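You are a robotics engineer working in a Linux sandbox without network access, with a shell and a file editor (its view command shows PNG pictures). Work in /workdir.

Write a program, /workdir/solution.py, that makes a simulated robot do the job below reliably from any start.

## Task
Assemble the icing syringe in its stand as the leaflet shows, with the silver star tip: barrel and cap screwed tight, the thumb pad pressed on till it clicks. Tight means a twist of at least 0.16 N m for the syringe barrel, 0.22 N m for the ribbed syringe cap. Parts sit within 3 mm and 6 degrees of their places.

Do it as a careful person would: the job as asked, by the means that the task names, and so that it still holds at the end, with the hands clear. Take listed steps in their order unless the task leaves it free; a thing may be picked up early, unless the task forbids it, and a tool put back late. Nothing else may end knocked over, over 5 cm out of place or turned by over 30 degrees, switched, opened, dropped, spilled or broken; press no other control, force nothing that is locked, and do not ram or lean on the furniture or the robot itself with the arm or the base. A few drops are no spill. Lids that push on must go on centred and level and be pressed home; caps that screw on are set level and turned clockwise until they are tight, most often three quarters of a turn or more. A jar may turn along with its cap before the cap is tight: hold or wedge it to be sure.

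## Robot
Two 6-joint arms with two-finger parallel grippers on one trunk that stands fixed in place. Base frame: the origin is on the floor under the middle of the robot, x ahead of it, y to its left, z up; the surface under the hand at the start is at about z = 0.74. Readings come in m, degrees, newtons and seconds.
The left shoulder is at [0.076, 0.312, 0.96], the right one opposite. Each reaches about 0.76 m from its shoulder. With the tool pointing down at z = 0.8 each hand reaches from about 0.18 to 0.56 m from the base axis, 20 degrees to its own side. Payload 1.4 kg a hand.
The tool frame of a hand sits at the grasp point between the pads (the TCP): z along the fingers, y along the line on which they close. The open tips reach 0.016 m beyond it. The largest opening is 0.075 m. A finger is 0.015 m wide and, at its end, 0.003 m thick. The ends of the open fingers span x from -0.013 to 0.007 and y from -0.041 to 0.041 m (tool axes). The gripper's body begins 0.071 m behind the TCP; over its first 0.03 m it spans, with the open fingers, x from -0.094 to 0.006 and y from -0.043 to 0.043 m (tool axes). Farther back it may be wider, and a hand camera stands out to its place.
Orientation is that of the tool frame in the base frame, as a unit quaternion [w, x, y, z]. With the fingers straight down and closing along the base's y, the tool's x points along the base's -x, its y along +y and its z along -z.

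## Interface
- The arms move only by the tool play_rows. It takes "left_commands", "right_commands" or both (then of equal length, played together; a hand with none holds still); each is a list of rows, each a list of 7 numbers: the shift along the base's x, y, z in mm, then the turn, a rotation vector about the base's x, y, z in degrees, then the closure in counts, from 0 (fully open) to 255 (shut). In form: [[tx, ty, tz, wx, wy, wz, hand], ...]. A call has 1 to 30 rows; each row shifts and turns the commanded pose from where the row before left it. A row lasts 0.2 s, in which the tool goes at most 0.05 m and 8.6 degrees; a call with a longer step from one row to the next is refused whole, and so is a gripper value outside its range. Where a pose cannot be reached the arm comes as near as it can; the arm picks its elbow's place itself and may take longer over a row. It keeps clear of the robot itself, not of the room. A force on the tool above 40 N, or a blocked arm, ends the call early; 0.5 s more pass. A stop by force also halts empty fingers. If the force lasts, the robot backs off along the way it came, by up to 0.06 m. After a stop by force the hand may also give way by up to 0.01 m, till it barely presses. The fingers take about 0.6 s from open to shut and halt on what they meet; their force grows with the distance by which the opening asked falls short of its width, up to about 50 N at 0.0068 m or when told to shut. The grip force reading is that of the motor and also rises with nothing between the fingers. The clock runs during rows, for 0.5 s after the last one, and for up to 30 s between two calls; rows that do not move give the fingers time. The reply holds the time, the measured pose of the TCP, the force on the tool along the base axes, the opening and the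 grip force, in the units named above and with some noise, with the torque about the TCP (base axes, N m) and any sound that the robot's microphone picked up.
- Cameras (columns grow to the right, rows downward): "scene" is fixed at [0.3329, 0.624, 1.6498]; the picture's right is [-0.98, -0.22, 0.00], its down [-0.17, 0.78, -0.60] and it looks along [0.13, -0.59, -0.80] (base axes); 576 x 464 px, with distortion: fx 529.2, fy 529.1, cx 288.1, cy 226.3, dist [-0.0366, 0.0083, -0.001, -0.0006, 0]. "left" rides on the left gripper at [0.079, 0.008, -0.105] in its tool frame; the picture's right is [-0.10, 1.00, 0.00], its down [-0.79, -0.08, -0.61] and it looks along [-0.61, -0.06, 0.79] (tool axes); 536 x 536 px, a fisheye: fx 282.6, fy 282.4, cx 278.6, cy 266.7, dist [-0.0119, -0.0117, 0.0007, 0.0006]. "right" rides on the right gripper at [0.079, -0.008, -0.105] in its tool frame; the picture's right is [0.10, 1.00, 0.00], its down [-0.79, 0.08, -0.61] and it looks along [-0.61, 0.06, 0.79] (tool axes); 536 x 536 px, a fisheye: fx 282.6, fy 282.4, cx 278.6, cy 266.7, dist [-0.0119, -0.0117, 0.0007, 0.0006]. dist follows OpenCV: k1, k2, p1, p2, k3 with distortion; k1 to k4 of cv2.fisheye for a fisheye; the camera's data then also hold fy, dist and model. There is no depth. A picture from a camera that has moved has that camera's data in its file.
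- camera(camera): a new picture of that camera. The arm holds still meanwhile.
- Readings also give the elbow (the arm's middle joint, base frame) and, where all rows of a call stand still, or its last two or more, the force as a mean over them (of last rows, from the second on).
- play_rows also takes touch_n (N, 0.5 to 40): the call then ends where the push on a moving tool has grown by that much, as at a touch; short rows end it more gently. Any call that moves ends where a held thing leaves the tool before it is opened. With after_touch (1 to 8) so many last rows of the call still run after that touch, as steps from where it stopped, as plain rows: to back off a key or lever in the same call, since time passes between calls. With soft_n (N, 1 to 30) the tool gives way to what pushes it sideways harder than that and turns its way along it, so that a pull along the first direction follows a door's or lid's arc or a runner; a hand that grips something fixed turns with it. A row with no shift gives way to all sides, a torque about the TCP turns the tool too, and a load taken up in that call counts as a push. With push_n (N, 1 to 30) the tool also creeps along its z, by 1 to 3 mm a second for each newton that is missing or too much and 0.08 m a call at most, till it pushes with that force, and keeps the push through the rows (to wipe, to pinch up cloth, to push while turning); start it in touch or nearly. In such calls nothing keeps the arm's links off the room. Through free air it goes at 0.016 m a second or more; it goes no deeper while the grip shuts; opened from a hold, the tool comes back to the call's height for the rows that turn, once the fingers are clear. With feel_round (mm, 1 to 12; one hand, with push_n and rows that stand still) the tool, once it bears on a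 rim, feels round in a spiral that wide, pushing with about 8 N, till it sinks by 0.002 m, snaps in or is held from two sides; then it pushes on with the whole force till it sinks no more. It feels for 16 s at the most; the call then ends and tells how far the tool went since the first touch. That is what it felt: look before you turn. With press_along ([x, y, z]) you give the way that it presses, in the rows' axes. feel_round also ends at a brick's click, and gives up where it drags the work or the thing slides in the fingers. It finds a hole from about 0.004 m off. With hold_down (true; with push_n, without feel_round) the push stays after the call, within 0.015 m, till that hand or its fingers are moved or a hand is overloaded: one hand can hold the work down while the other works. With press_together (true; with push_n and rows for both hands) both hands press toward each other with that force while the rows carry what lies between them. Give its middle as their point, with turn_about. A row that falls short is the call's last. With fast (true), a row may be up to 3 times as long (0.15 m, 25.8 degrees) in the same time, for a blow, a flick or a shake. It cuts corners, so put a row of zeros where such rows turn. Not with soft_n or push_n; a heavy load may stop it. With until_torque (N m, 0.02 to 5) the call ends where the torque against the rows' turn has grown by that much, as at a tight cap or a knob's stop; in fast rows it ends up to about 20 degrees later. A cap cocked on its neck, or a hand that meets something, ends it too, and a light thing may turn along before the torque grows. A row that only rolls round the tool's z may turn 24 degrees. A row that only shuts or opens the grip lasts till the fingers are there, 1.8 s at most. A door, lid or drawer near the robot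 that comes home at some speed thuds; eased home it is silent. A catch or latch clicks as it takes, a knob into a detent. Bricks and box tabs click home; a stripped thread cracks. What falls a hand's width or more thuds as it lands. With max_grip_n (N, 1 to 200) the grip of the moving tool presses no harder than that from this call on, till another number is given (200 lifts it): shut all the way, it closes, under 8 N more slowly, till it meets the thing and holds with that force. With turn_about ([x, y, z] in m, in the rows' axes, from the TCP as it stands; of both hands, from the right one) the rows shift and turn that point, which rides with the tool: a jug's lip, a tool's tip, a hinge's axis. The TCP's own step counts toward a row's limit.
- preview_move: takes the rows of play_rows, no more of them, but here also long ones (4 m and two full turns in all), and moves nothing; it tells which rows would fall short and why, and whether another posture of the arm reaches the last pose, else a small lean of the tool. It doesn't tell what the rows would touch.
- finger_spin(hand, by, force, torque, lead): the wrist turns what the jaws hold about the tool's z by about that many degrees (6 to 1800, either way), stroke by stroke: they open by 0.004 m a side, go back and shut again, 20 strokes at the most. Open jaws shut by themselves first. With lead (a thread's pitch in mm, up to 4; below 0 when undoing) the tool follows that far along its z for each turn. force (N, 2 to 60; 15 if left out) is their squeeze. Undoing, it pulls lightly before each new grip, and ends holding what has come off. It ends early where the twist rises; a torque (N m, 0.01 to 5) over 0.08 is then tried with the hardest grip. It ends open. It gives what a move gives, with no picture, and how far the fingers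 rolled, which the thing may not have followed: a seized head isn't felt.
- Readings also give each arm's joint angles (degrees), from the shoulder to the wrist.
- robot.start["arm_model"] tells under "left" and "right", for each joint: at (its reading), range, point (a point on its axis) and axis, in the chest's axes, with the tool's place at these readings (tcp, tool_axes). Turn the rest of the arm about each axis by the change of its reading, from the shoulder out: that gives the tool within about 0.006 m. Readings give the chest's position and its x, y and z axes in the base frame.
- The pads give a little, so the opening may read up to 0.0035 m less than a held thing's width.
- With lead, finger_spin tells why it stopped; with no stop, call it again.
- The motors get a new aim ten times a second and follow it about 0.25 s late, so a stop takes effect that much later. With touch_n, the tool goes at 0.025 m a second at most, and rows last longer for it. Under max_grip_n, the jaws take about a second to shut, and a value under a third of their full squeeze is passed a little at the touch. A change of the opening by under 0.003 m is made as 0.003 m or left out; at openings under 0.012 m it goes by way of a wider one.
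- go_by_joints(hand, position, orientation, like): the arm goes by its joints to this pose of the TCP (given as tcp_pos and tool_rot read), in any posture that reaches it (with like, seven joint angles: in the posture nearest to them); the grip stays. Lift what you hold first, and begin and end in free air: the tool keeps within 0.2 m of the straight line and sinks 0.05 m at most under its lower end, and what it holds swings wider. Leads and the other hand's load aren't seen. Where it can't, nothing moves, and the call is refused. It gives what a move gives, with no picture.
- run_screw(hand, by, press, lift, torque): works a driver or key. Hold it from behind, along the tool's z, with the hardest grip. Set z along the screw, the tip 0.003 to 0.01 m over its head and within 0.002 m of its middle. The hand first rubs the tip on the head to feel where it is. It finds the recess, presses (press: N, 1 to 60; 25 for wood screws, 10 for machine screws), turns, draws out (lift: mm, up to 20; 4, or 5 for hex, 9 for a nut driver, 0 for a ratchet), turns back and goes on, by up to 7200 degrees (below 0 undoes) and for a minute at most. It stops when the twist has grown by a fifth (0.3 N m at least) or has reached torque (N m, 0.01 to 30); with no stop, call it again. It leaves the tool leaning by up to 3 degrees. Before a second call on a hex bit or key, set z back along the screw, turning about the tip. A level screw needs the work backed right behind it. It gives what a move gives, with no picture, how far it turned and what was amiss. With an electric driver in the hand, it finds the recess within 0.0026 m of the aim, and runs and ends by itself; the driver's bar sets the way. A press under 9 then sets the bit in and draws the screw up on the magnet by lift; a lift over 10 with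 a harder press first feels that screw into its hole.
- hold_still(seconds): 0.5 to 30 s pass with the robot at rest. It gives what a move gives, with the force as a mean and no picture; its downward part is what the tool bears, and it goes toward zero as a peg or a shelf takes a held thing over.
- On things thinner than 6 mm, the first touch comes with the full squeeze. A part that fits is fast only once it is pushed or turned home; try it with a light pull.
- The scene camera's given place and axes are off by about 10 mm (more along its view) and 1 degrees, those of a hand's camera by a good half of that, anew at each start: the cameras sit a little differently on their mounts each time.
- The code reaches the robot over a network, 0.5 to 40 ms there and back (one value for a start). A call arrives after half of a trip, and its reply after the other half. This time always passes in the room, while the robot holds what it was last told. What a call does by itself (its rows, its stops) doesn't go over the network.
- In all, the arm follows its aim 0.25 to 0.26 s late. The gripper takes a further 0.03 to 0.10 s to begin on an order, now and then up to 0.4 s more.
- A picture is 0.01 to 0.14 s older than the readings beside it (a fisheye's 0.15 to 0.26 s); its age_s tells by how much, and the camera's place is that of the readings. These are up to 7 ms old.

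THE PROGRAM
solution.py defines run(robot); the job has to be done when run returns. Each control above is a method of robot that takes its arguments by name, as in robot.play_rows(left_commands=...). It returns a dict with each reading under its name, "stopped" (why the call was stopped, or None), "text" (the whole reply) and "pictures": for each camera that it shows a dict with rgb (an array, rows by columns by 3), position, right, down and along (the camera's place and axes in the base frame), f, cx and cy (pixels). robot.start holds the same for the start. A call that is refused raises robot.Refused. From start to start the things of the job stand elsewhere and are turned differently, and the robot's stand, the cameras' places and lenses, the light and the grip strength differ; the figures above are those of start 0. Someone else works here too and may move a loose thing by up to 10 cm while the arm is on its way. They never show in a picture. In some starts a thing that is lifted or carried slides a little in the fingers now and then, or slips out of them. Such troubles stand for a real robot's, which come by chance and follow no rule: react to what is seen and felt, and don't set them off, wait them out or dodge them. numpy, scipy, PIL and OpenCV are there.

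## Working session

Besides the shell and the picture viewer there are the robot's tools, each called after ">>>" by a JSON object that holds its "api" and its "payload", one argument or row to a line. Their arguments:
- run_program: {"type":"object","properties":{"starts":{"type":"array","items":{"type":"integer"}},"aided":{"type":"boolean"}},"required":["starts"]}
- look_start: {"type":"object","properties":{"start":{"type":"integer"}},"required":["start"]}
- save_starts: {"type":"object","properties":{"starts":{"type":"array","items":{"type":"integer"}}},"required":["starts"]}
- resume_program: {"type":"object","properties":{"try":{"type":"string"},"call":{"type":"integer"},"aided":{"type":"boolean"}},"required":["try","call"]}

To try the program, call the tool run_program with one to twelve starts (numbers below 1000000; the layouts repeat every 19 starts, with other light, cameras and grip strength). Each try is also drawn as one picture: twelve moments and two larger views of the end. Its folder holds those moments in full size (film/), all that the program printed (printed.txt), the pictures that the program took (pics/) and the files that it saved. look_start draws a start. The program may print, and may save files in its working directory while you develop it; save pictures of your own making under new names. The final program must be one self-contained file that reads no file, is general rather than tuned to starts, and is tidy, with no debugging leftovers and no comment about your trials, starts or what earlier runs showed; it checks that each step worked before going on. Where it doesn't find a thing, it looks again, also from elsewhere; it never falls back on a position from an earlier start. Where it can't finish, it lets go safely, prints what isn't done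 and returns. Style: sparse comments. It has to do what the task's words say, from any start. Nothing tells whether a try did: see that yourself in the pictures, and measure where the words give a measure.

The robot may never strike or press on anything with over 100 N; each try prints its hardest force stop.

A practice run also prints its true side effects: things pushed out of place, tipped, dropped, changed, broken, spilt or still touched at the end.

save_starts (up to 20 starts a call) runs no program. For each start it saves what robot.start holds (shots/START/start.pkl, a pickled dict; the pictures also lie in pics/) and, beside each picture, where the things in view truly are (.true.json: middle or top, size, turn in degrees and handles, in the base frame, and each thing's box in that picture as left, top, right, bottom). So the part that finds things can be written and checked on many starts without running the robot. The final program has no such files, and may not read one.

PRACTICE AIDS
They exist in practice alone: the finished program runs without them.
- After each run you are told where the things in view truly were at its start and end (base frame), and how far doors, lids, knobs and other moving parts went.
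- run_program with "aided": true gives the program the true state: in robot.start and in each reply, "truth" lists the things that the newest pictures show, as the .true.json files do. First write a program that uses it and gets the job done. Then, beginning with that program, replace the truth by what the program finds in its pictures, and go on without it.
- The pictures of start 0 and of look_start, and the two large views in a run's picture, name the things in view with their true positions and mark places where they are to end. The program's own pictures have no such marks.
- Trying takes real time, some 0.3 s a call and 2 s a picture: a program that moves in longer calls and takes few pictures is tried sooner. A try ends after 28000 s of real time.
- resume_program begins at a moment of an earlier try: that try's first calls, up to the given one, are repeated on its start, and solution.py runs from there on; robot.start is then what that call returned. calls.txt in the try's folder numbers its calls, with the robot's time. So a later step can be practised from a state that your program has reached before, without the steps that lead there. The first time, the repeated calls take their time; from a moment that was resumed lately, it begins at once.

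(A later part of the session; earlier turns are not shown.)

```bash
cd /workdir && cat src/view.py src/parts.py src/hand.py
```

```text
from shape import *
from lens import *

TONES = np.float32([[1 / 3, 1.22, 0.71], [1 / 3, 0, -1.42], [1 / 3, -1.22, 0.71]])


def sample(image, uv):
    uv = np.float32(uv).reshape(-1, *uv.shape[-2:])
    return cv2.remap(image, uv[..., 0], uv[..., 1], cv2.INTER_LINEAR, borderMode=cv2.BORDER_REPLICATE)


class View:
    def __init__(self, pic):
        self.lens = Lens(pic)
        self.rgb = pic['rgb']
        self.image = cv2.GaussianBlur(np.float32(pic['rgb']), (0, 0), 0.6)
        self.cast = np.zeros(3, np.float32)
        self.cues = {}
        v, u = np.indices(self.image.shape[:2])
        self.free = np.float32(np.hypot(u - self.lens.c[0], v - self.lens.c[1]) < 290)
        self.free[:2] = self.free[-2:] = self.free[:, :2] = self.free[:, -2:] = 0

    def project(self, P):
        return self.lens.project(apply(inv(self.pose), P))

    def cue(self, colour):
        """How well each pixel fits a named colour, from 0 to 1. Odd is whatever is neither board nor table."""
        if not self.cues:
            r, g, b = np.moveaxis(np.log(self.image + 12) - self.cast, 2, 0)
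            u, w = r - g, b - g
            self.cues = dict(blue=ramp(w - u, -0.02, 0.12) * ramp(u, 0.1, 0) * ramp(g, 3.7, 4.0),
                             wood=ramp(u - w, 0.2, 0.3) * ramp(u, -0.02, 0.05) * ramp(u, 0.33, 0.23),
                             pink=ramp(u, 0.22, 0.38) * ramp(w, -0.25, -0.1),
                             green=ramp(u, 0.03, -0.05) * ramp(w, -0.18, -0.33),
                             white=ramp(u - w, 0.33, 0.22) * ramp(u - w, -0.14, -0.04) * ramp(abs(u), 0.2, 0.12)
                             * ramp(g, 4.2, 4.55), odd=1)
            tone = cv2.GaussianBlur(np.dstack([u, w, g]), (0, 0), 0.8)
            for ground, usual in (('blue', [-0.11, 0.1, 4.5]), ('wood', [0.13, -0.26, 5.0])):
                bare = tone[::3, ::3][(self.cues[ground] * self.free)[::3, ::3] > 0.9]
                d = tone - np.float32(np.median(bare, 0) if len(bare) > 100 else usual)
                self.cues['odd'] *= np.maximum.reduce([ramp(np.hypot(d[..., 0], d[..., 1]), 0.04, 0.1),
                                                       ramp(d[..., 2], 0.25, 0.4), ramp(d[..., 2], -0.6, -0.9)])
        return self.cues.get(colour)

    def grain(self):
        """Edge strength and direction (as a doubled angle), blurred to allow for a coarse search."""
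        if 'grain' not in self.cues:
            log = np.log(self.image + 25)
            gx, gy = (cv2.Sobel(log, -1, *d, scale=0.125) for d in ((1, 0), (0, 1)))
            size = np.sqrt(np.mean(gx * gx + gy * gy, 2))
            field = np.dstack([np.mean(gx * gx - gy * gy, 2), np.mean(2 * gx * gy, 2)])
            self.cues['grain'] = cv2.GaussianBlur(field / (size * (size + 0.04) + 1e-6)[..., None], (0, 0), 1.5)
        return self.cues['grain']

    def frame(self, C, contours):
        """Contour points as pixels, with their outward direction and their pixel shift per metre of motion."""
        P, tangent, out = contours[:3]
        probes = P + np.concatenate([np.stack([0 * P, tangent, out]), 0 * P + np.eye(3)[:, None]]) * 1e-4
        uv = self.lens.project(apply(inv(C), probes))
        across = unit(uv[1] - uv[0])[:, ::-1] * [1, -1]
        across *= np.where(np.sum(across * (uv[2] - uv[0]), 1) < 0, -1, 1)[:, None]
        return uv[0], across, np.sum((uv[3:] - uv[0]) * across, -1).T / 1e-4

    def edges(self, C, contours, reach, cue=None):
        """Look across each contour point for its edge. C is the camera's pose in the points' frame.
        Gives the points, the pixel shift per metre of their motion, the shift found and how sure it is."""
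        uv, across, gain = self.frame(C, contours)
        along, kind = across[:, ::-1] * [1, -1], contours[3]
        h = 0.5 if reach < 7 else 1.0
        s = np.arange(-np.ceil(reach) - 2, np.ceil(reach) + 2.01, h)
        line = uv[:, None] + s[:, None] * across[:, None]
        left, middle, right = (sample(self.image, line + k * along[:, None]) @ TONES for k in (-1.2, 0, 1.2))
        profile = (left + middle + right) / 3
        level = ndimage.uniform_filter1d(profile[..., 0], int(8 / h) + 1, axis=1) + 25
        strength = np.sqrt(np.gradient(profile, h, axis=1) ** 2 @ np.ones(3, np.float32)) / level
        askew = np.sqrt((right - left) ** 2 @ np.ones(3, np.float32)) / 2.4 / level
        if np.any(kind == 2):
            ridge = ndimage.gaussian_filter1d(profile[..., 0], 0.9 / h, axis=1, order=2) / h ** 2 / level
            strength = np.where(kind[:, None] == 2, 2.5 * np.maximum(ridge, 0), strength)
        merit = strength / (strength + 0.06) / (1 + (2 * askew / (strength + 0.01)) ** 4)
        if cue is not None:
            c, k = sample(cue, line), int(2 / h)
            inside, outside = np.roll(c, k, 1), np.roll(c, -k, 1)
            merit *= np.where(kind[:, None] == 0, (0.15 + 0.85 * inside) * (1 - 0.7 * outside), 0.6)
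        peak = (strength > np.roll(strength, 1, 1)) & (strength >= np.roll(strength, -1, 1)) & (abs(s) <= reach)
        merit *= peak * (sample(self.free, line) > 0.99)
        i = np.argmax(merit * np.exp(-(s / reach) ** 2), 1).clip(1, len(s) - 2)
        n = np.arange(len(uv))
        a, b, c = (strength[n, i + k] for k in (-1, 0, 1))
        shift = s[i] + h * np.clip(0.5 * (a - c) / np.minimum(a - 2 * b + c, -1e-9), -1, 1)
        return contours[0], gain, shift, merit[n, i]


def normal_equations(rows, shift, weight, reach):
    """Robust least squares of edge shifts: the information matrix and vector."""
    weight = weight / (1 + (shift / (0.4 * reach)) ** 2) / (0.5 * reach) ** 2
    return rows.T @ (rows * weight[:, None]), rows.T @ (weight * shift)
from shape import *

TABLE, BOARD = 0.74, 0.75


def polygon(r, n, start=0.0):
    return [(r * np.cos(a), r * np.sin(a)) for a in start + np.arange(n) * 2 * np.pi / n]


def hexagon(flats):
    return polygon(flats / np.sqrt(3), 6, np.pi / 6)


def rectangle(x0, x1, y0, y1):
    return [(x0, y0), (x1, y0), (x1, y1), (x0, y1)]


def wings(r, w, reach):
    a = np.arcsin(w / r)
    half = [(reach - w + w * np.cos(t), w * np.sin(t)) for t in np.linspace(-np.pi / 2, np.pi / 2, 13)]
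    half += [(r * np.cos(t), r * np.sin(t)) for t in np.linspace(a, np.pi - a, 25)]
    return half + [(-x, -y) for x, y in half]


def shapes():
    posts = [([(0, 11), (3.7, 11), (3.7, 54), (0, 54)], p) for p in polygon(26.2, 6)]
    return {
        'table': Shape(prisms=[(rectangle(-322, 490, -681, 681), -40, -10)], step=15, voxel=5),
        'board': Shape(prisms=[(rectangle(-69.2, 69.2, -399.2, 399.2), -10, 0)], step=6, voxel=2),
        'block': Shape(prisms=[(rectangle(-20.1, 20.1, 162.2, 255.4), 0, 36)], step=2.5, voxel=1),
        'plain tip': Shape([([(0, 36), (9, 36), (9, 48), (12, 48), (12, 57), (8.5, 57), (8.5, 40), (0, 40)], (0, 237))]),
        'leaflet': Shape(prisms=[([(0, 0), (193, 0), (193, 3), (7, 3), (136, 262), (132, 265)], -210, 210)], step=8, voxel=2),
        'stand': Shape([([(0, 0), (60, 0), (60, 14.5), (0, 14.5)],),
                        ([(13.8, 52), (32.1, 52), (32.1, 64), (18, 64), (18, 56), (13.8, 56)],)] + posts,
                       cuts=[(hexagon(40.5), 56, 64.01)], step=2),
        'nose': Shape([([(9.3, 0), (13, 0), (13, 18), (16.7, 18), (16.7, 29.9), (9.3, 29.9)],)],
                      [(hexagon(40), 0, 19.7)], [(polygon(9.6, 24), -1, 19.9)]),
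        'tip': Shape([([(0, 0), (5.4, 0), (9.2, 35), (9.2, 44.1), (12, 44.1), (12, 53), (8.5, 53), (7, 20), (0, 20)],)]),
        'barrel': Shape([([(0, 0), (22, 0), (22, 92.3), (19.4, 92.3), (19.4, 112), (0, 112)],)],
                        lines=[(22, 25.4 + 14.06 * i) for i in range(5)], clear=True),
        'roll': Shape([([(0, 0), (13.4, 0), (16, 4), (16, 58), (13.4, 62), (0, 62)],)]),
        'plunger': Shape([([(0, 0), (14.5, 0), (16.5, 3), (16.5, 8.9), (6, 8.9), (6, 76), (3.9, 76), (3.9, 82),
                            (2.8, 84), (0, 84)],)]),
        'grip': Shape(prisms=[(wings(25.5, 9.2, 53), 0, 9)], cuts=[(polygon(19.6, 60), 0, 9)]),
        'cap': Shape([([(20, 0), (24.5, 0), (24.5, 17), (6.2, 17), (6.2, 15), (20, 15)],)]),
        'pad': Shape([([(4.4, 0), (8.8, 0), (8.8, 6), (16, 10.2), (16, 19.9), (0, 19.9), (0, 10), (4.4, 10)],)], step=1.2)}


COLOURS = {'table': 'wood', 'board': 'blue', 'block': 'odd', 'leaflet': 'odd', 'stand': 'odd', 'nose': 'pink',
           'barrel': 'odd', 'roll': 'green', 'plunger': 'white', 'grip': 'pink', 'cap': 'white', 'pad': 'pink'}
from view import *

OPEN = 0.075
MOUNTS = {'left': pose(rot(rad([-28.45, -31.3, 91.75])), [0.079, 0.0078, -0.1047]),
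          'right': pose(rot(rad([-30.6, -27.7, 81.1])), [0.079, -0.0078, -0.1042])}
FINGER = np.array([[-43.5, 0, -40.4], [-17.8, 0, -0.7], [-4.2, 0, 15.1], [6.5, 0, 14.75], [6.9, 2.45, 14.5],
                   [7.1, 7.15, -12.5], [7.3, 22.8, -50.7]]) / 1000


def both_fingers(P, gap):
    P = P + [0, gap / 2, 0]
    return np.r_[P, P * [1, -1, 1]]


def hand_corners(gap):
    finger = np.array([[7, 0, 16], [7, 3, 16], [-6, 0, 16], [-6, 3, 16], [-18, 0, 0], [-18, 5, 0], [7, 24, -50],
                       [-55, 0, -33], [-55, 15, -33], [-94, 0, -48], [-94, 24, -50]]) / 1000
    a = np.arange(12) * np.pi / 6
    rings = [np.c_[r * np.cos(a) + x, r * np.sin(a), z + 0 * a] for x, r, z in
             ((-44, 51, -61), (-44, 35, -120), (-44, 35, -175), (82, 18, -108), (82, 18, -136))]
    return np.r_[both_fingers(finger, gap), np.concatenate(rings) / 1000]


def hand_distance(P, gap, camera=True):
    """Roughly how far points in the tool's frame are from the hand."""
    x, y, z = np.moveaxis(np.float32(P) * 1000, -1, 0)
    y, r = abs(y) - gap * 500, np.hypot(x + 44, y)
    outer = np.minimum(y - 5.2 + 0.17 * z, 0.92 * (y - 2 + 0.42 * z))
    back = np.minimum(0.7 * (z - x - 20), 0.36 * (2.6 * z - x + 28))
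    finger = np.maximum.reduce([-y, outer, y - 25, x - 7, back, -94 - x, z - 16, -70 - z])
    body = np.minimum(np.maximum.reduce([r - 51, z + 61, -101 - z]), np.maximum.reduce([r - 35, z + 70, -200 - z]))
    d = np.minimum(finger, body)
    if camera:
        d = np.minimum(d, norm(np.float32(P) * 1000 - np.float32([82, 0, -122]), axis=-1) - 20)
    return d / 1000


def hand_hides(P, eye, gap):
    """Which points the hand hides from another camera; all in the tool's frame."""
    d, t = unit(eye - P), np.full(len(P), 0.002)
    hidden = np.zeros(len(P), bool)
    for _ in range(14):
        step = hand_distance(P + t[:, None] * d, gap)
        hidden |= step < 0.0008
        t = np.minimum(t + np.maximum(step, 0.003), norm(eye - P, axis=1))
    return hidden


def hand_mask(view, mount, gap):
    """Where the picture shows the hand that carries its camera."""
    end = [[-45, 0, -40], [-18, 0, -0.7], [-4, 0, 15], [7, 0, 15], [7, 2.5, 15], [7, 7.2, -12.5], [7, 0, -12.5]]
    root = [[7, 7.2, -12.5], [7, 0, -12.5], [-45, 0, -40], [7.5, 24, -50], [8, 25, -72], [8, 0, -72], [-60, 0, -72],
            [-60, 25, -72]]
    mask, t = np.zeros(view.free.shape, np.uint8), np.linspace(0, 1, 5)[:, None, None, None]
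    for piece in (end, root):
        for P in np.split(both_fingers(np.array(piece) / 1000, gap), 2):
            P = (P * t + P[:, None] * (1 - t)).reshape(-1, 3)
            cv2.fillConvexPoly(mask, cv2.convexHull(np.int32(view.lens.project(apply(inv(mount), P)))), 1)
    uv = view.lens.project(apply(inv(mount), [[0.008, y, -0.062] for y in np.linspace(-0.062, 0.062, 15)]))
    cv2.fillPoly(mask, [np.int32(np.r_[uv, [[uv[-1, 0], 600], [uv[0, 0], 600]]])], 1)
    return cv2.dilate(mask, np.ones((5, 5), np.uint8))


def fit_mount(views, side):
    """The camera's true place on the hand, from the outline of the open fingers."""
    sides = np.array([[0, -1, 0], [0, -1, 0], [0, -1, 1], [0, 0, 1], [0, 1, 0], [0, 1, 0]], float)
    P, tangent, out = [], [], []
    for a, b, facing in zip(FINGER, FINGER[1:], sides):
        n = max(2, int(norm(b - a) / 0.0015))
        P += list(a + np.outer((np.arange(n) + 0.5) / n, b - a))
        tangent, out = tangent + [unit(b - a)] * n, out + [facing] * n
    outline = [both_fingers(np.array(P), OPEN), both_fingers(np.array(tangent), 0), both_fingers(np.array(out), 0),
               np.zeros(2 * len(P), int)]
    x, sigma = np.zeros(6), spread(5, 0.4)
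    for reach in (25, 25, 20, 12, 8, 6, 4, 3, 2, 2, 2):
        C, H, g = nudged(MOUNTS[side], x), np.diag(sigma ** -2), -x / sigma ** 2
        for view in views:
            P, gain, shift, weight = view.edges(C, outline, reach, ramp(view.image.max(2), 85, 55))
            h, b = normal_equations(-np.c_[gain, np.cross(P - C[:3, 3], gain)], shift, weight, reach)
            H, g = H + h, g + b
        x += np.linalg.solve(H, g)
    return nudged(MOUNTS[side], x)
```

```bash
cd /workdir && cat src/belief.py src/arm.py src/scene.py
```

```text
from parts import *
from hand import *


class Belief:
    """One Gaussian over the errors of the arms and the poses of the things."""

    def __init__(self):
        self.x, self.P = np.zeros(0), np.zeros((0, 0))

    def claim(self, sigma):
        self.x, self.P = np.r_[self.x, 0 * sigma], block_diag(self.P, np.diag(sigma ** 2))
        return slice(len(self.x) - len(sigma), len(self.x))

    def fade(self, slot, keep, sigma):
        self.x[slot] *= keep
        self.P[slot] *= np.reshape(keep, (-1, 1))
        self.P[:, slot] *= keep
        self.P[slot, slot] += np.diag(sigma ** 2)


class Thing:
    def __init__(self, name, shape, belief):
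        self.name, self.shape, self.belief = name, shape, belief
        self.colour = COLOURS.get(name)
        self.middle = shape.box.mean(0)
        self.size = norm(shape.skin - self.middle, axis=1).max()
        self.height = shape.box[1, 2]
        self.slot = belief.claim(np.zeros(6))
        self.base = self.parent = None
        self.fixed = False

    @property
    def known(self):
        return self.base is not None

    def put(self, T, sigma, parent=None):
        """Set the pose, given in the room's frame. The thing then rides on its parent, a thing or an arm."""
        self.parent = parent
        self.base = (T if parent is None else inv(parent.pose) @ T) @ pose(p=self.middle)
        self.belief.fade(self.slot, 0, sigma)

    def loosen(self, sigma):
        self.belief.fade(self.slot, 1, sigma)

    @property
    def pose(self):
        T = nudged(self.base, self.belief.x[self.slot]) @ pose(p=-self.middle)
        return T if self.parent is None else self.parent.pose @ T

    @property
    def centre(self):
        return apply(self.pose, self.middle)

    def jacobian(self):
        J = np.zeros((6, len(self.belief.x))) if self.parent is None else self.parent.jacobian()
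        J[:, self.slot] = twists(np.eye(3) if self.parent is None else self.parent.pose[:3, :3], self.centre)
        return J


class Sighting:
    """The edges of one solid in one picture."""

    def __init__(self, view, thing, screens=()):
        self.view, self.thing, self.screens = view, thing, screens
        self.eye, self.reach, self.score, self.count = None, 40.0, 0.0, 0.0

    def outline(self, T, C):
        """The contour points in view, found anew when the viewpoint has changed."""
        C = inv(T) @ C
        if self.eye is None or angle(C[:3, 3] - self.thing.middle, self.eye - self.thing.middle) > 0.7:
            self.eye, shape = C[:3, 3], self.thing.shape
            points = shape.contours(self.eye)
            if self.thing.name == 'roll' and hasattr(self.thing.parent, 'gap'):
                across = (inv(T) @ self.thing.parent.pose)[:3, 1]
                points[0] = points[0] - np.outer(points[0] @ across, across) * max(0.98 - self.thing.parent.gap / 0.032, 0)
            uv = self.view.lens.project(apply(inv(C), points[0]))
            keep = np.zeros(len(uv), bool) if not len(uv) else sample(self.view.free, uv)[0] > 0.5
            if self.thing.name == 'table':
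                keep &= points[3] == 0
            for hides in self.screens:
                if keep.any():
                    keep[keep] = ~hides(apply(T, points[0][keep]), apply(T, self.eye))
            self.points = [v[keep] for v in points]
            self.weight = np.minimum(1, 0.11 * shape.step / norm(self.points[0] - self.eye, axis=1))
            self.count = self.weight.sum()
        return self.points

    def measure(self, T, C, reach, play=1):
        """What the edges say about the solid's motion, as information on a twist of the room's frame."""
        points = self.outline(T, C)
        if self.count < 4:
            self.score = 0.0
            return np.zeros((6, 6)), np.zeros(6)
        P, gain, shift, merit = self.view.edges(inv(T) @ C, points, reach, self.view.cue(self.thing.colour))
        P, gain = apply(T, P), gain @ T[:3, :3].T
        self.rows = np.c_[gain, np.cross(P, gain)]
        plain = points[3] != 1
        weight = self.weight * merit * np.where(plain, 1, 0.6 if reach < 4 else 0.1)
        H, g = normal_equations(self.rows, shift, weight, reach)
        centre = apply(T, self.thing.middle)
        A = twists(np.eye(3), centre) * spread(0.7 * norm(centre - C[:3, 3]), 0.1)
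        K = np.linalg.inv(np.eye(6) + H @ A @ A.T)
        left = shift - self.rows @ np.linalg.solve(H + np.linalg.inv(play ** 2 * A @ A.T), g)
        self.score = np.average(np.minimum(merit / 0.3, 1) * np.exp(-left ** 2), weights=self.weight * (plain + 0.3))
        return K @ H, K @ g


def screen(thing):
    """A test for which points the thing hides from an eye."""
    back, shape = inv(thing.pose), thing.shape
    return lambda P, eye: shape.hides(apply(back, P), apply(back, eye))


def overlap(a, b, eye):
    near = [max(norm(t.centre - eye), t.size) for t in (a, b)]
    return angle(a.centre - eye, b.centre - eye) < deg(np.arcsin(a.size / near[0]) + np.arcsin(b.size / near[1]))


def absorb(belief, arm, sightings):
    """Update the belief from one picture. Things that do not show where they are expected are left out."""
    x0, P0 = belief.x.copy(), belief.P
    P, used = P0, list(sightings)
    for turn in range(14):
        C, moves = arm.pose @ arm.mount, arm.jacobian()
        H, g, before = np.zeros_like(P0), np.zeros_like(x0), belief.x
        for s in used:
            T, J = s.thing.pose, s.thing.jacobian() - moves
            if turn == 0:
                s.measure(T, C, 2)
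            if s.count >= 4:
                doubt = np.sqrt(np.mean(np.sum(s.rows @ (J @ P @ J.T) * s.rows, 1)))
                s.reach = np.clip(2.5 * doubt, max(2, 0.6 * s.reach if turn else 3), s.reach)
                h, b = s.measure(T, C, s.reach)
                trust = 1 if s.thing.colour or s.reach < 6 else 0.3
                H, g = H + trust * J.T @ h @ J, g + trust * J.T @ b
        P = np.linalg.solve(np.eye(len(x0)) + P0 @ H, P0)
        step = x0 + P @ (g + H @ (before - x0)) - before
        belief.x = before + step
        if all(s.reach == 2 for s in used if s.count >= 4):
            good = [s for s in used if s.score > 0.3]
            if len(good) == len(used) and step @ H @ step < 3:
                break
            used = good
    belief.P = (P + P.T) / 2
from belief import *
from chain import *

NONE = np.zeros(6)
STAND_WEIGHT = 12.5


class Arm:
    """One arm. Poses are true ones in the room's frame; joint angles are those that the motors read."""
    STIFFNESS = np.array([80, 80, 80, 12, 10, 10])
    GRAIN = rad([0.08, 0.3, 0.22, 0.3, 0.3, 0.3])
    STICK = rad([0, 0.1, 0.05, 0.22, 0.2, 0.25])
    DRIFT = rad([0.15, 0.05, 0.05, 0.5, 0.5, 0.35])
    PIVOT = pose(p=[0.5, 0, 0.8])

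    def __init__(self, robot, side, belief):
        self.robot, self.side, self.belief = robot, side, belief
        self.sign = 1 if side == 'left' else -1
        self.chain = Chain(robot.start['arm_model'][side], side)
        self.offsets = belief.claim(rad([0.5, 0.15, 0.15, 3, 1.5, 3]))
        self.drift = belief.claim(self.DRIFT)
        self.footing = belief.claim(spread(np.array([10, 4, 3]), 0.5))
        self.mount, self.cast = MOUNTS[side], np.zeros(3, np.float32)
        self.closure, self.held, self.bearing = 0, None, False
        self.limits = self.chain.range + rad([[0.5, 0.5, 20, 0.5, 0.5, 0.5], [-0.5] * 6])
        self.read(robot.start)
        self.aim, self.seen_at = self.chain.forward(self.q), self.q

    def read(self, reply):
        self.reply = reply
        q = self.chain.angles(reply[self.side + '_joint angles'])
        J = self.chain.jacobian(q)[:3]
        miss = reply[self.side + '_tcp_pos'] - self.chain.forward(q)[:3, 3]
        self.q = q + J.T @ np.linalg.solve(J @ J.T + 0.01 * np.eye(3), miss)
        self.gap = reply[self.side + '_finger_gap']
        self.force = np.array(reply[self.side + '_force'])

    def errors(self):
        x = self.belief.x
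        return nudged(self.PIVOT, x[self.footing]) @ inv(self.PIVOT), x[self.offsets] + x[self.drift]

    def links(self, q):
        W, error = self.errors()
        points, axes, T = self.chain.links(q + error)
        return apply(W, points), axes @ W[:3, :3].T, W @ T

    def solve(self, T):
        W, error = self.errors()
        return self.chain.inverse(inv(W) @ T, error)

    @property
    def pose(self):
        return self.links(self.q)[2]

    def jacobian(self):
        points, axes, _ = self.links(self.q)
        J = np.zeros((6, len(self.belief.x)))
        J[:, self.offsets] = J[:, self.drift] = np.c_[np.cross(points, axes), axes].T
        J[:, self.footing] = twists(np.eye(3), self.PIVOT[:3, 3])
        return J

    def motion_at(self, point, q=None):
        """How a point that rides with the hand shifts, and the hand turns, with each joint."""
        points, axes, _ = self.links(self.q if q is None else q)
        return np.c_[np.cross(axes, point - points), axes].T

    def picture(self):
        view = View(self.robot.camera(camera=self.side)['pictures'][self.side])
        way = norm(self.q - self.seen_at)
        keep = np.full(6, np.exp(-way ** 2 - 0.2 * way))
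        keep[0] *= 0.5 if abs(self.q - self.seen_at)[0] > rad(0.1) else 0.97
        self.belief.fade(self.drift, keep, self.DRIFT * np.sqrt(1.01 - keep ** 2))
        self.seen_at = self.q
        return view

    def commands(self, q, way, push=NONE, point=(0, 0, 0)):
        """Motor aims that lead each joint by its friction, bear the load and push with a wrench at a point of the tool."""
        points, axes, T = self.links(q)
        torques = self.torques(points, axes, apply(T, np.array([point])), np.asarray(push))
        if self.held and self.held.name == 'stand' and self.bearing:
            torques += self.torques(points, axes, apply(T @ inv(self.pose), self.held.centre[None]), np.r_[STAND_WEIGHT * Z, 0, 0, 0])
        width, middle = self.chain.friction(q, torques)
        return np.clip(q + middle + way * width + torques / self.STIFFNESS, *self.limits)

    @staticmethod
    def torques(points, axes, point, wrench):
        return np.sum(axes * (np.cross(point - points, wrench[..., None, :3]) + wrench[..., None, 3:]), -1)

    def go(self, command):
        """Give the motors one aim, in absolute terms. Close to the other hand only rows are accepted."""
        aim = self.chain.forward(command)
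        quaternion = Rotation.from_matrix(aim[:3, :3]).as_quat()[[3, 0, 1, 2]]
        try:
            self.read(self.robot.go_by_joints(hand=self.side, position=aim[:3, 3].tolist(), orientation=quaternion.tolist()))
            self.aim = aim
        except self.robot.Refused:
            note('REFUSED')
            self.play(command[None], False)

    def relax(self):
        self.go(self.commands(self.q, 0))

    def play(self, commands, recover=True):
        """Play motor aims, one a row. Tells whether they all ran."""
        rows, aims = [], [self.aim]
        for T in self.chain.forward(commands):
            d = offset(aims[-1], T)
            n = int(max(norm(d[:3]) / 0.045, deg(norm(d[3:])) / 8)) + 1
            rows += [[*map(float, d[:3] * 1000 / n), *map(float, deg(d[3:]) / n), self.closure]] * n
            aims += [nudged(aims[-1], d * (i + 1) / n) for i in range(n)]
        for i in range(0, len(rows), 30):
            self.read(self.robot.play_rows(**{self.side + '_commands': rows[i:i + 30]}))
            if self.reply['stopped'] or 'out of reach' in self.reply['text']:
                self.aim = self.chain.forward(self.q)
                if recover:
                    self.relax()
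                return False
        self.aim = aims[-1]
        return True

    def follow(self, path, push=NONE, point=(0, 0, 0), rest=True):
        """Go through joint angles, pushing all the while, and then let the joints rest."""
        ways, anchor, way = [], self.q, np.zeros(6)
        for q, ahead in zip(path, [*path[1:], path[-1]]):
            moves = abs(ahead - anchor) > self.GRAIN / 2
            way, anchor = np.where(moves, np.sign(ahead - anchor), way), np.where(moves, q, anchor)
            ways.append(way)
        commands = self.commands(path, np.array(ways), push, point)
        done = self.play(np.array([*commands, commands[-1], *[commands[-1], self.commands(path[-1], 0)] * rest]))
        note('      follow', self.side[0], len(path), 'miss', np.round(deg(self.q - path[-1]), 2).tolist(), 'way', way.astype(int).tolist(), 'F', self.force.tolist())
        return done

    def line(self, goal, step=0.008, start=None):
        """Joint angles along a straight line to a pose, and their least slack."""
        start = self.pose if start is None else start
        d = offset(start, goal)
        n = int(max(norm(d[:3]) / step, norm(d[3:]) / step * 0.15)) + 1
        path, slack = self.solve(np.array([nudged(start, d * (i + 1) / n) for i in range(n)]))
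        return path, slack.min()

    def sweep(self, goal, start=None):
        """Joint angles along an eased straight line of the joints."""
        start = self.q if start is None else start
        n = int(np.max(deg(abs(goal - start)) / [3, 3, 3, 5, 5, 7])) + 2
        t = np.arange(1, n + 1) / n
        return start + np.outer(0.6 * t + 0.4 * (0.5 - 0.5 * np.cos(np.pi * t)), goal - start)

    def settle(self, goal, point, allow, slant=False, tries=6):
        """Bring a point of the hand within the allowed error, moving only such joints as help.
        With slant, what counts is where the point would land if the shoulder alone lowered it."""
        choices = (np.arange(1, 64)[:, None] >> np.arange(6)) & 1
        for _ in range(tries + 1):
            here = apply(self.pose @ inv(goal), point)
            J, W = self.motion_at(here), np.eye(6)
            if slant:
                W[:2, 2] = -J[:2, 1] / J[2, 1]
            miss = W @ np.r_[point - here, offset(self.pose, goal)[3:]] / allow
            note('      settle', miss * allow)
            if abs(miss).max() < 1 or _ == tries:
                return abs(miss).max() < 1
            J = W @ J / allow[:, None] * choices[:, None]
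            Jt = np.swapaxes(J, 1, 2)
            steps = np.linalg.solve(Jt @ J + np.eye(6) / rad(3) ** 2, (Jt @ miss)[..., None])[..., 0]
            steps = np.sign(steps) * np.maximum(abs(steps), self.GRAIN) * choices
            cost = np.sum(((J @ steps[..., None])[..., 0] - miss) ** 2, 1) + np.sum((J * self.GRAIN * 0.6) ** 2, (1, 2))
            step = steps[np.argmin(cost)]
            self.go(self.commands(self.q + step + np.sign(step) * self.STICK, np.sign(step)))
            self.relax()

    def counts(self, gap):
        return int(np.clip(round((OPEN - gap) / OPEN * 255), 0, 255))

    def set_gap(self, gap, newtons=200):
        self.closure = self.counts(gap)
        self.read(self.robot.play_rows(**{self.side + '_commands': [[0] * 6 + [self.closure]]}, max_grip_n=newtons))
from arm import *
from find import *

WOOD = np.float32([5.13, 5.0, 4.74])


class Scene:
    def __init__(self, robot):
        self.belief = Belief()
        self.arms = [Arm(robot, side, self.belief) for side in ('left', 'right')]
        self.things = {name: Thing(name, shape, self.belief) for name, shape in shapes().items()}
        views = [self.calibrate(arm, View(robot.start['pictures'][arm.side])) for arm in self.arms]
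        self.find_board(views)
        self.first_views = [self.see(arm, view) for arm, view in zip(self.arms, views)]

    def __getitem__(self, name):
        return self.things[name]

    def other(self, arm):
        return self.arms[arm is self.arms[0]]

    def calibrate(self, arm, view):
        """Find the camera's place on the hand, and its colour cast from the bare table."""
        arm.mount = fit_mount([view], arm.side)
        self.prepare(arm, view)
        uv = view.project(grid(np.arange(0.27, 0.38, 0.005), np.arange(-0.45, 0.45, 0.01), [TABLE]))
        seen = sample(view.free, uv)[0] > 0.99
        arm.cast = view.cast = np.median(np.log(sample(view.image, uv)[0][seen] + 12), 0) - WOOD
        return view

    def prepare(self, arm, view):
        view.cast, view.pose = arm.cast, arm.pose @ arm.mount
        view.free *= 1 - hand_mask(view, arm.mount, arm.gap)
        return view

    def find_board(self, views):
        P = grid(np.arange(-0.125, 0.13, 0.025), np.arange(-0.4875, 0.5, 0.025), [0])
        sign = np.where((abs(P[:, 0]) < 0.07) & (abs(P[:, 1]) < 0.4), 1, -1)
        places = grid(np.arange(0.38, 0.68, 0.01), np.arange(-0.25, 0.25, 0.01), [BOARD])
        score = sum(sample((v.cue('blue') - v.cue('wood')) * v.free, v.project(places[:, None] + P)) @ sign for v in views)
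        T = pose(p=places[np.argmax(score)])
        self['board'].put(T, spread(np.array([30, 30, 0]), np.array([0, 0, 0.3])))
        for name in ('table', 'block', 'plain tip'):
            self[name].put(T, spread(0, 0), self['board'])

    def see(self, arm, view):
        """Correct the belief with one picture."""
        other, eye = self.other(arm), view.pose[:3, 3]
        back = inv(other.pose)
        hand = lambda P, eye: hand_hides(apply(back, P), apply(back, eye), other.gap)
        things = [t for t in self.things.values() if t.known]
        things = [t for t in things if angle(t.centre - eye, view.pose[:3, 2]) < 62 + deg(t.size / norm(t.centre - eye))]
        solid = [t for t in things if not t.shape.clear and t.name != 'table']
        sightings = [Sighting(view, t, [screen(s) for s in solid if s is not t and overlap(s, t, eye)] + [hand])
                     for t in things]
        absorb(self.belief, arm, sightings)
        view.pose, view.sightings = arm.pose @ arm.mount, {s.thing.name: s for s in sightings}
        view.on_board = inv(self['board'].pose) @ view.pose
        seen(self, arm, view)
        return view

    def search(self, views):
        for view in views:
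            view.pose = self['board'].pose @ view.on_board
        return Search(views, [t for t in self.things.values() if t.known and t.parent not in self.arms])

    def lay(self, thing, T, sigma):
        """Note a part as lying loose. One that stands about level on the table or the board is taken to do so exactly."""
        up = np.sign(T[2, 2]) * T[:3, 2]
        level = nudged(T @ pose(p=thing.middle), np.r_[0, 0, 0, rotvec(align(up, Z))]) @ pose(p=-thing.middle)
        lowest = apply(level, thing.shape.P)[:, 2].min()
        sunk = lowest - (BOARD if lowest > TABLE + 0.005 else TABLE)
        if angle(up, Z) < (6 if thing.size > 0.05 else 9) and abs(sunk) < 0.004:
            T, sigma = shifted(level, -sunk * Z), np.minimum(sigma, [1, 1, 0.0004, 0.02, 0.02, 1])
        thing.put(T, sigma, self['board'])

    def attach(self, thing, arm, G):
        """Note a part as held: the jaws have centred it and turned it square to them."""
        T = inv(arm.pose) @ thing.pose
        held = apply(inv(G), [0, 0, 0]) - inv(G)[:3, 2] * inv(G)[:3, 2].dot(inv(G)[:3, 3])
        point, axis = apply(T @ G, held), unit(T[:3, 2] * [1, 0, 1])
        R = align(inv(G)[:3, 2], axis) @ inv(G)[:3, :3]
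        thing.put(arm.pose @ pose(R, point * [1, 0, 1] - R @ apply(G, held)), spread(np.array([1.5, 0.3, 1.5]), np.array([1.5, 3, 1.5])), arm)
        arm.held = thing
```

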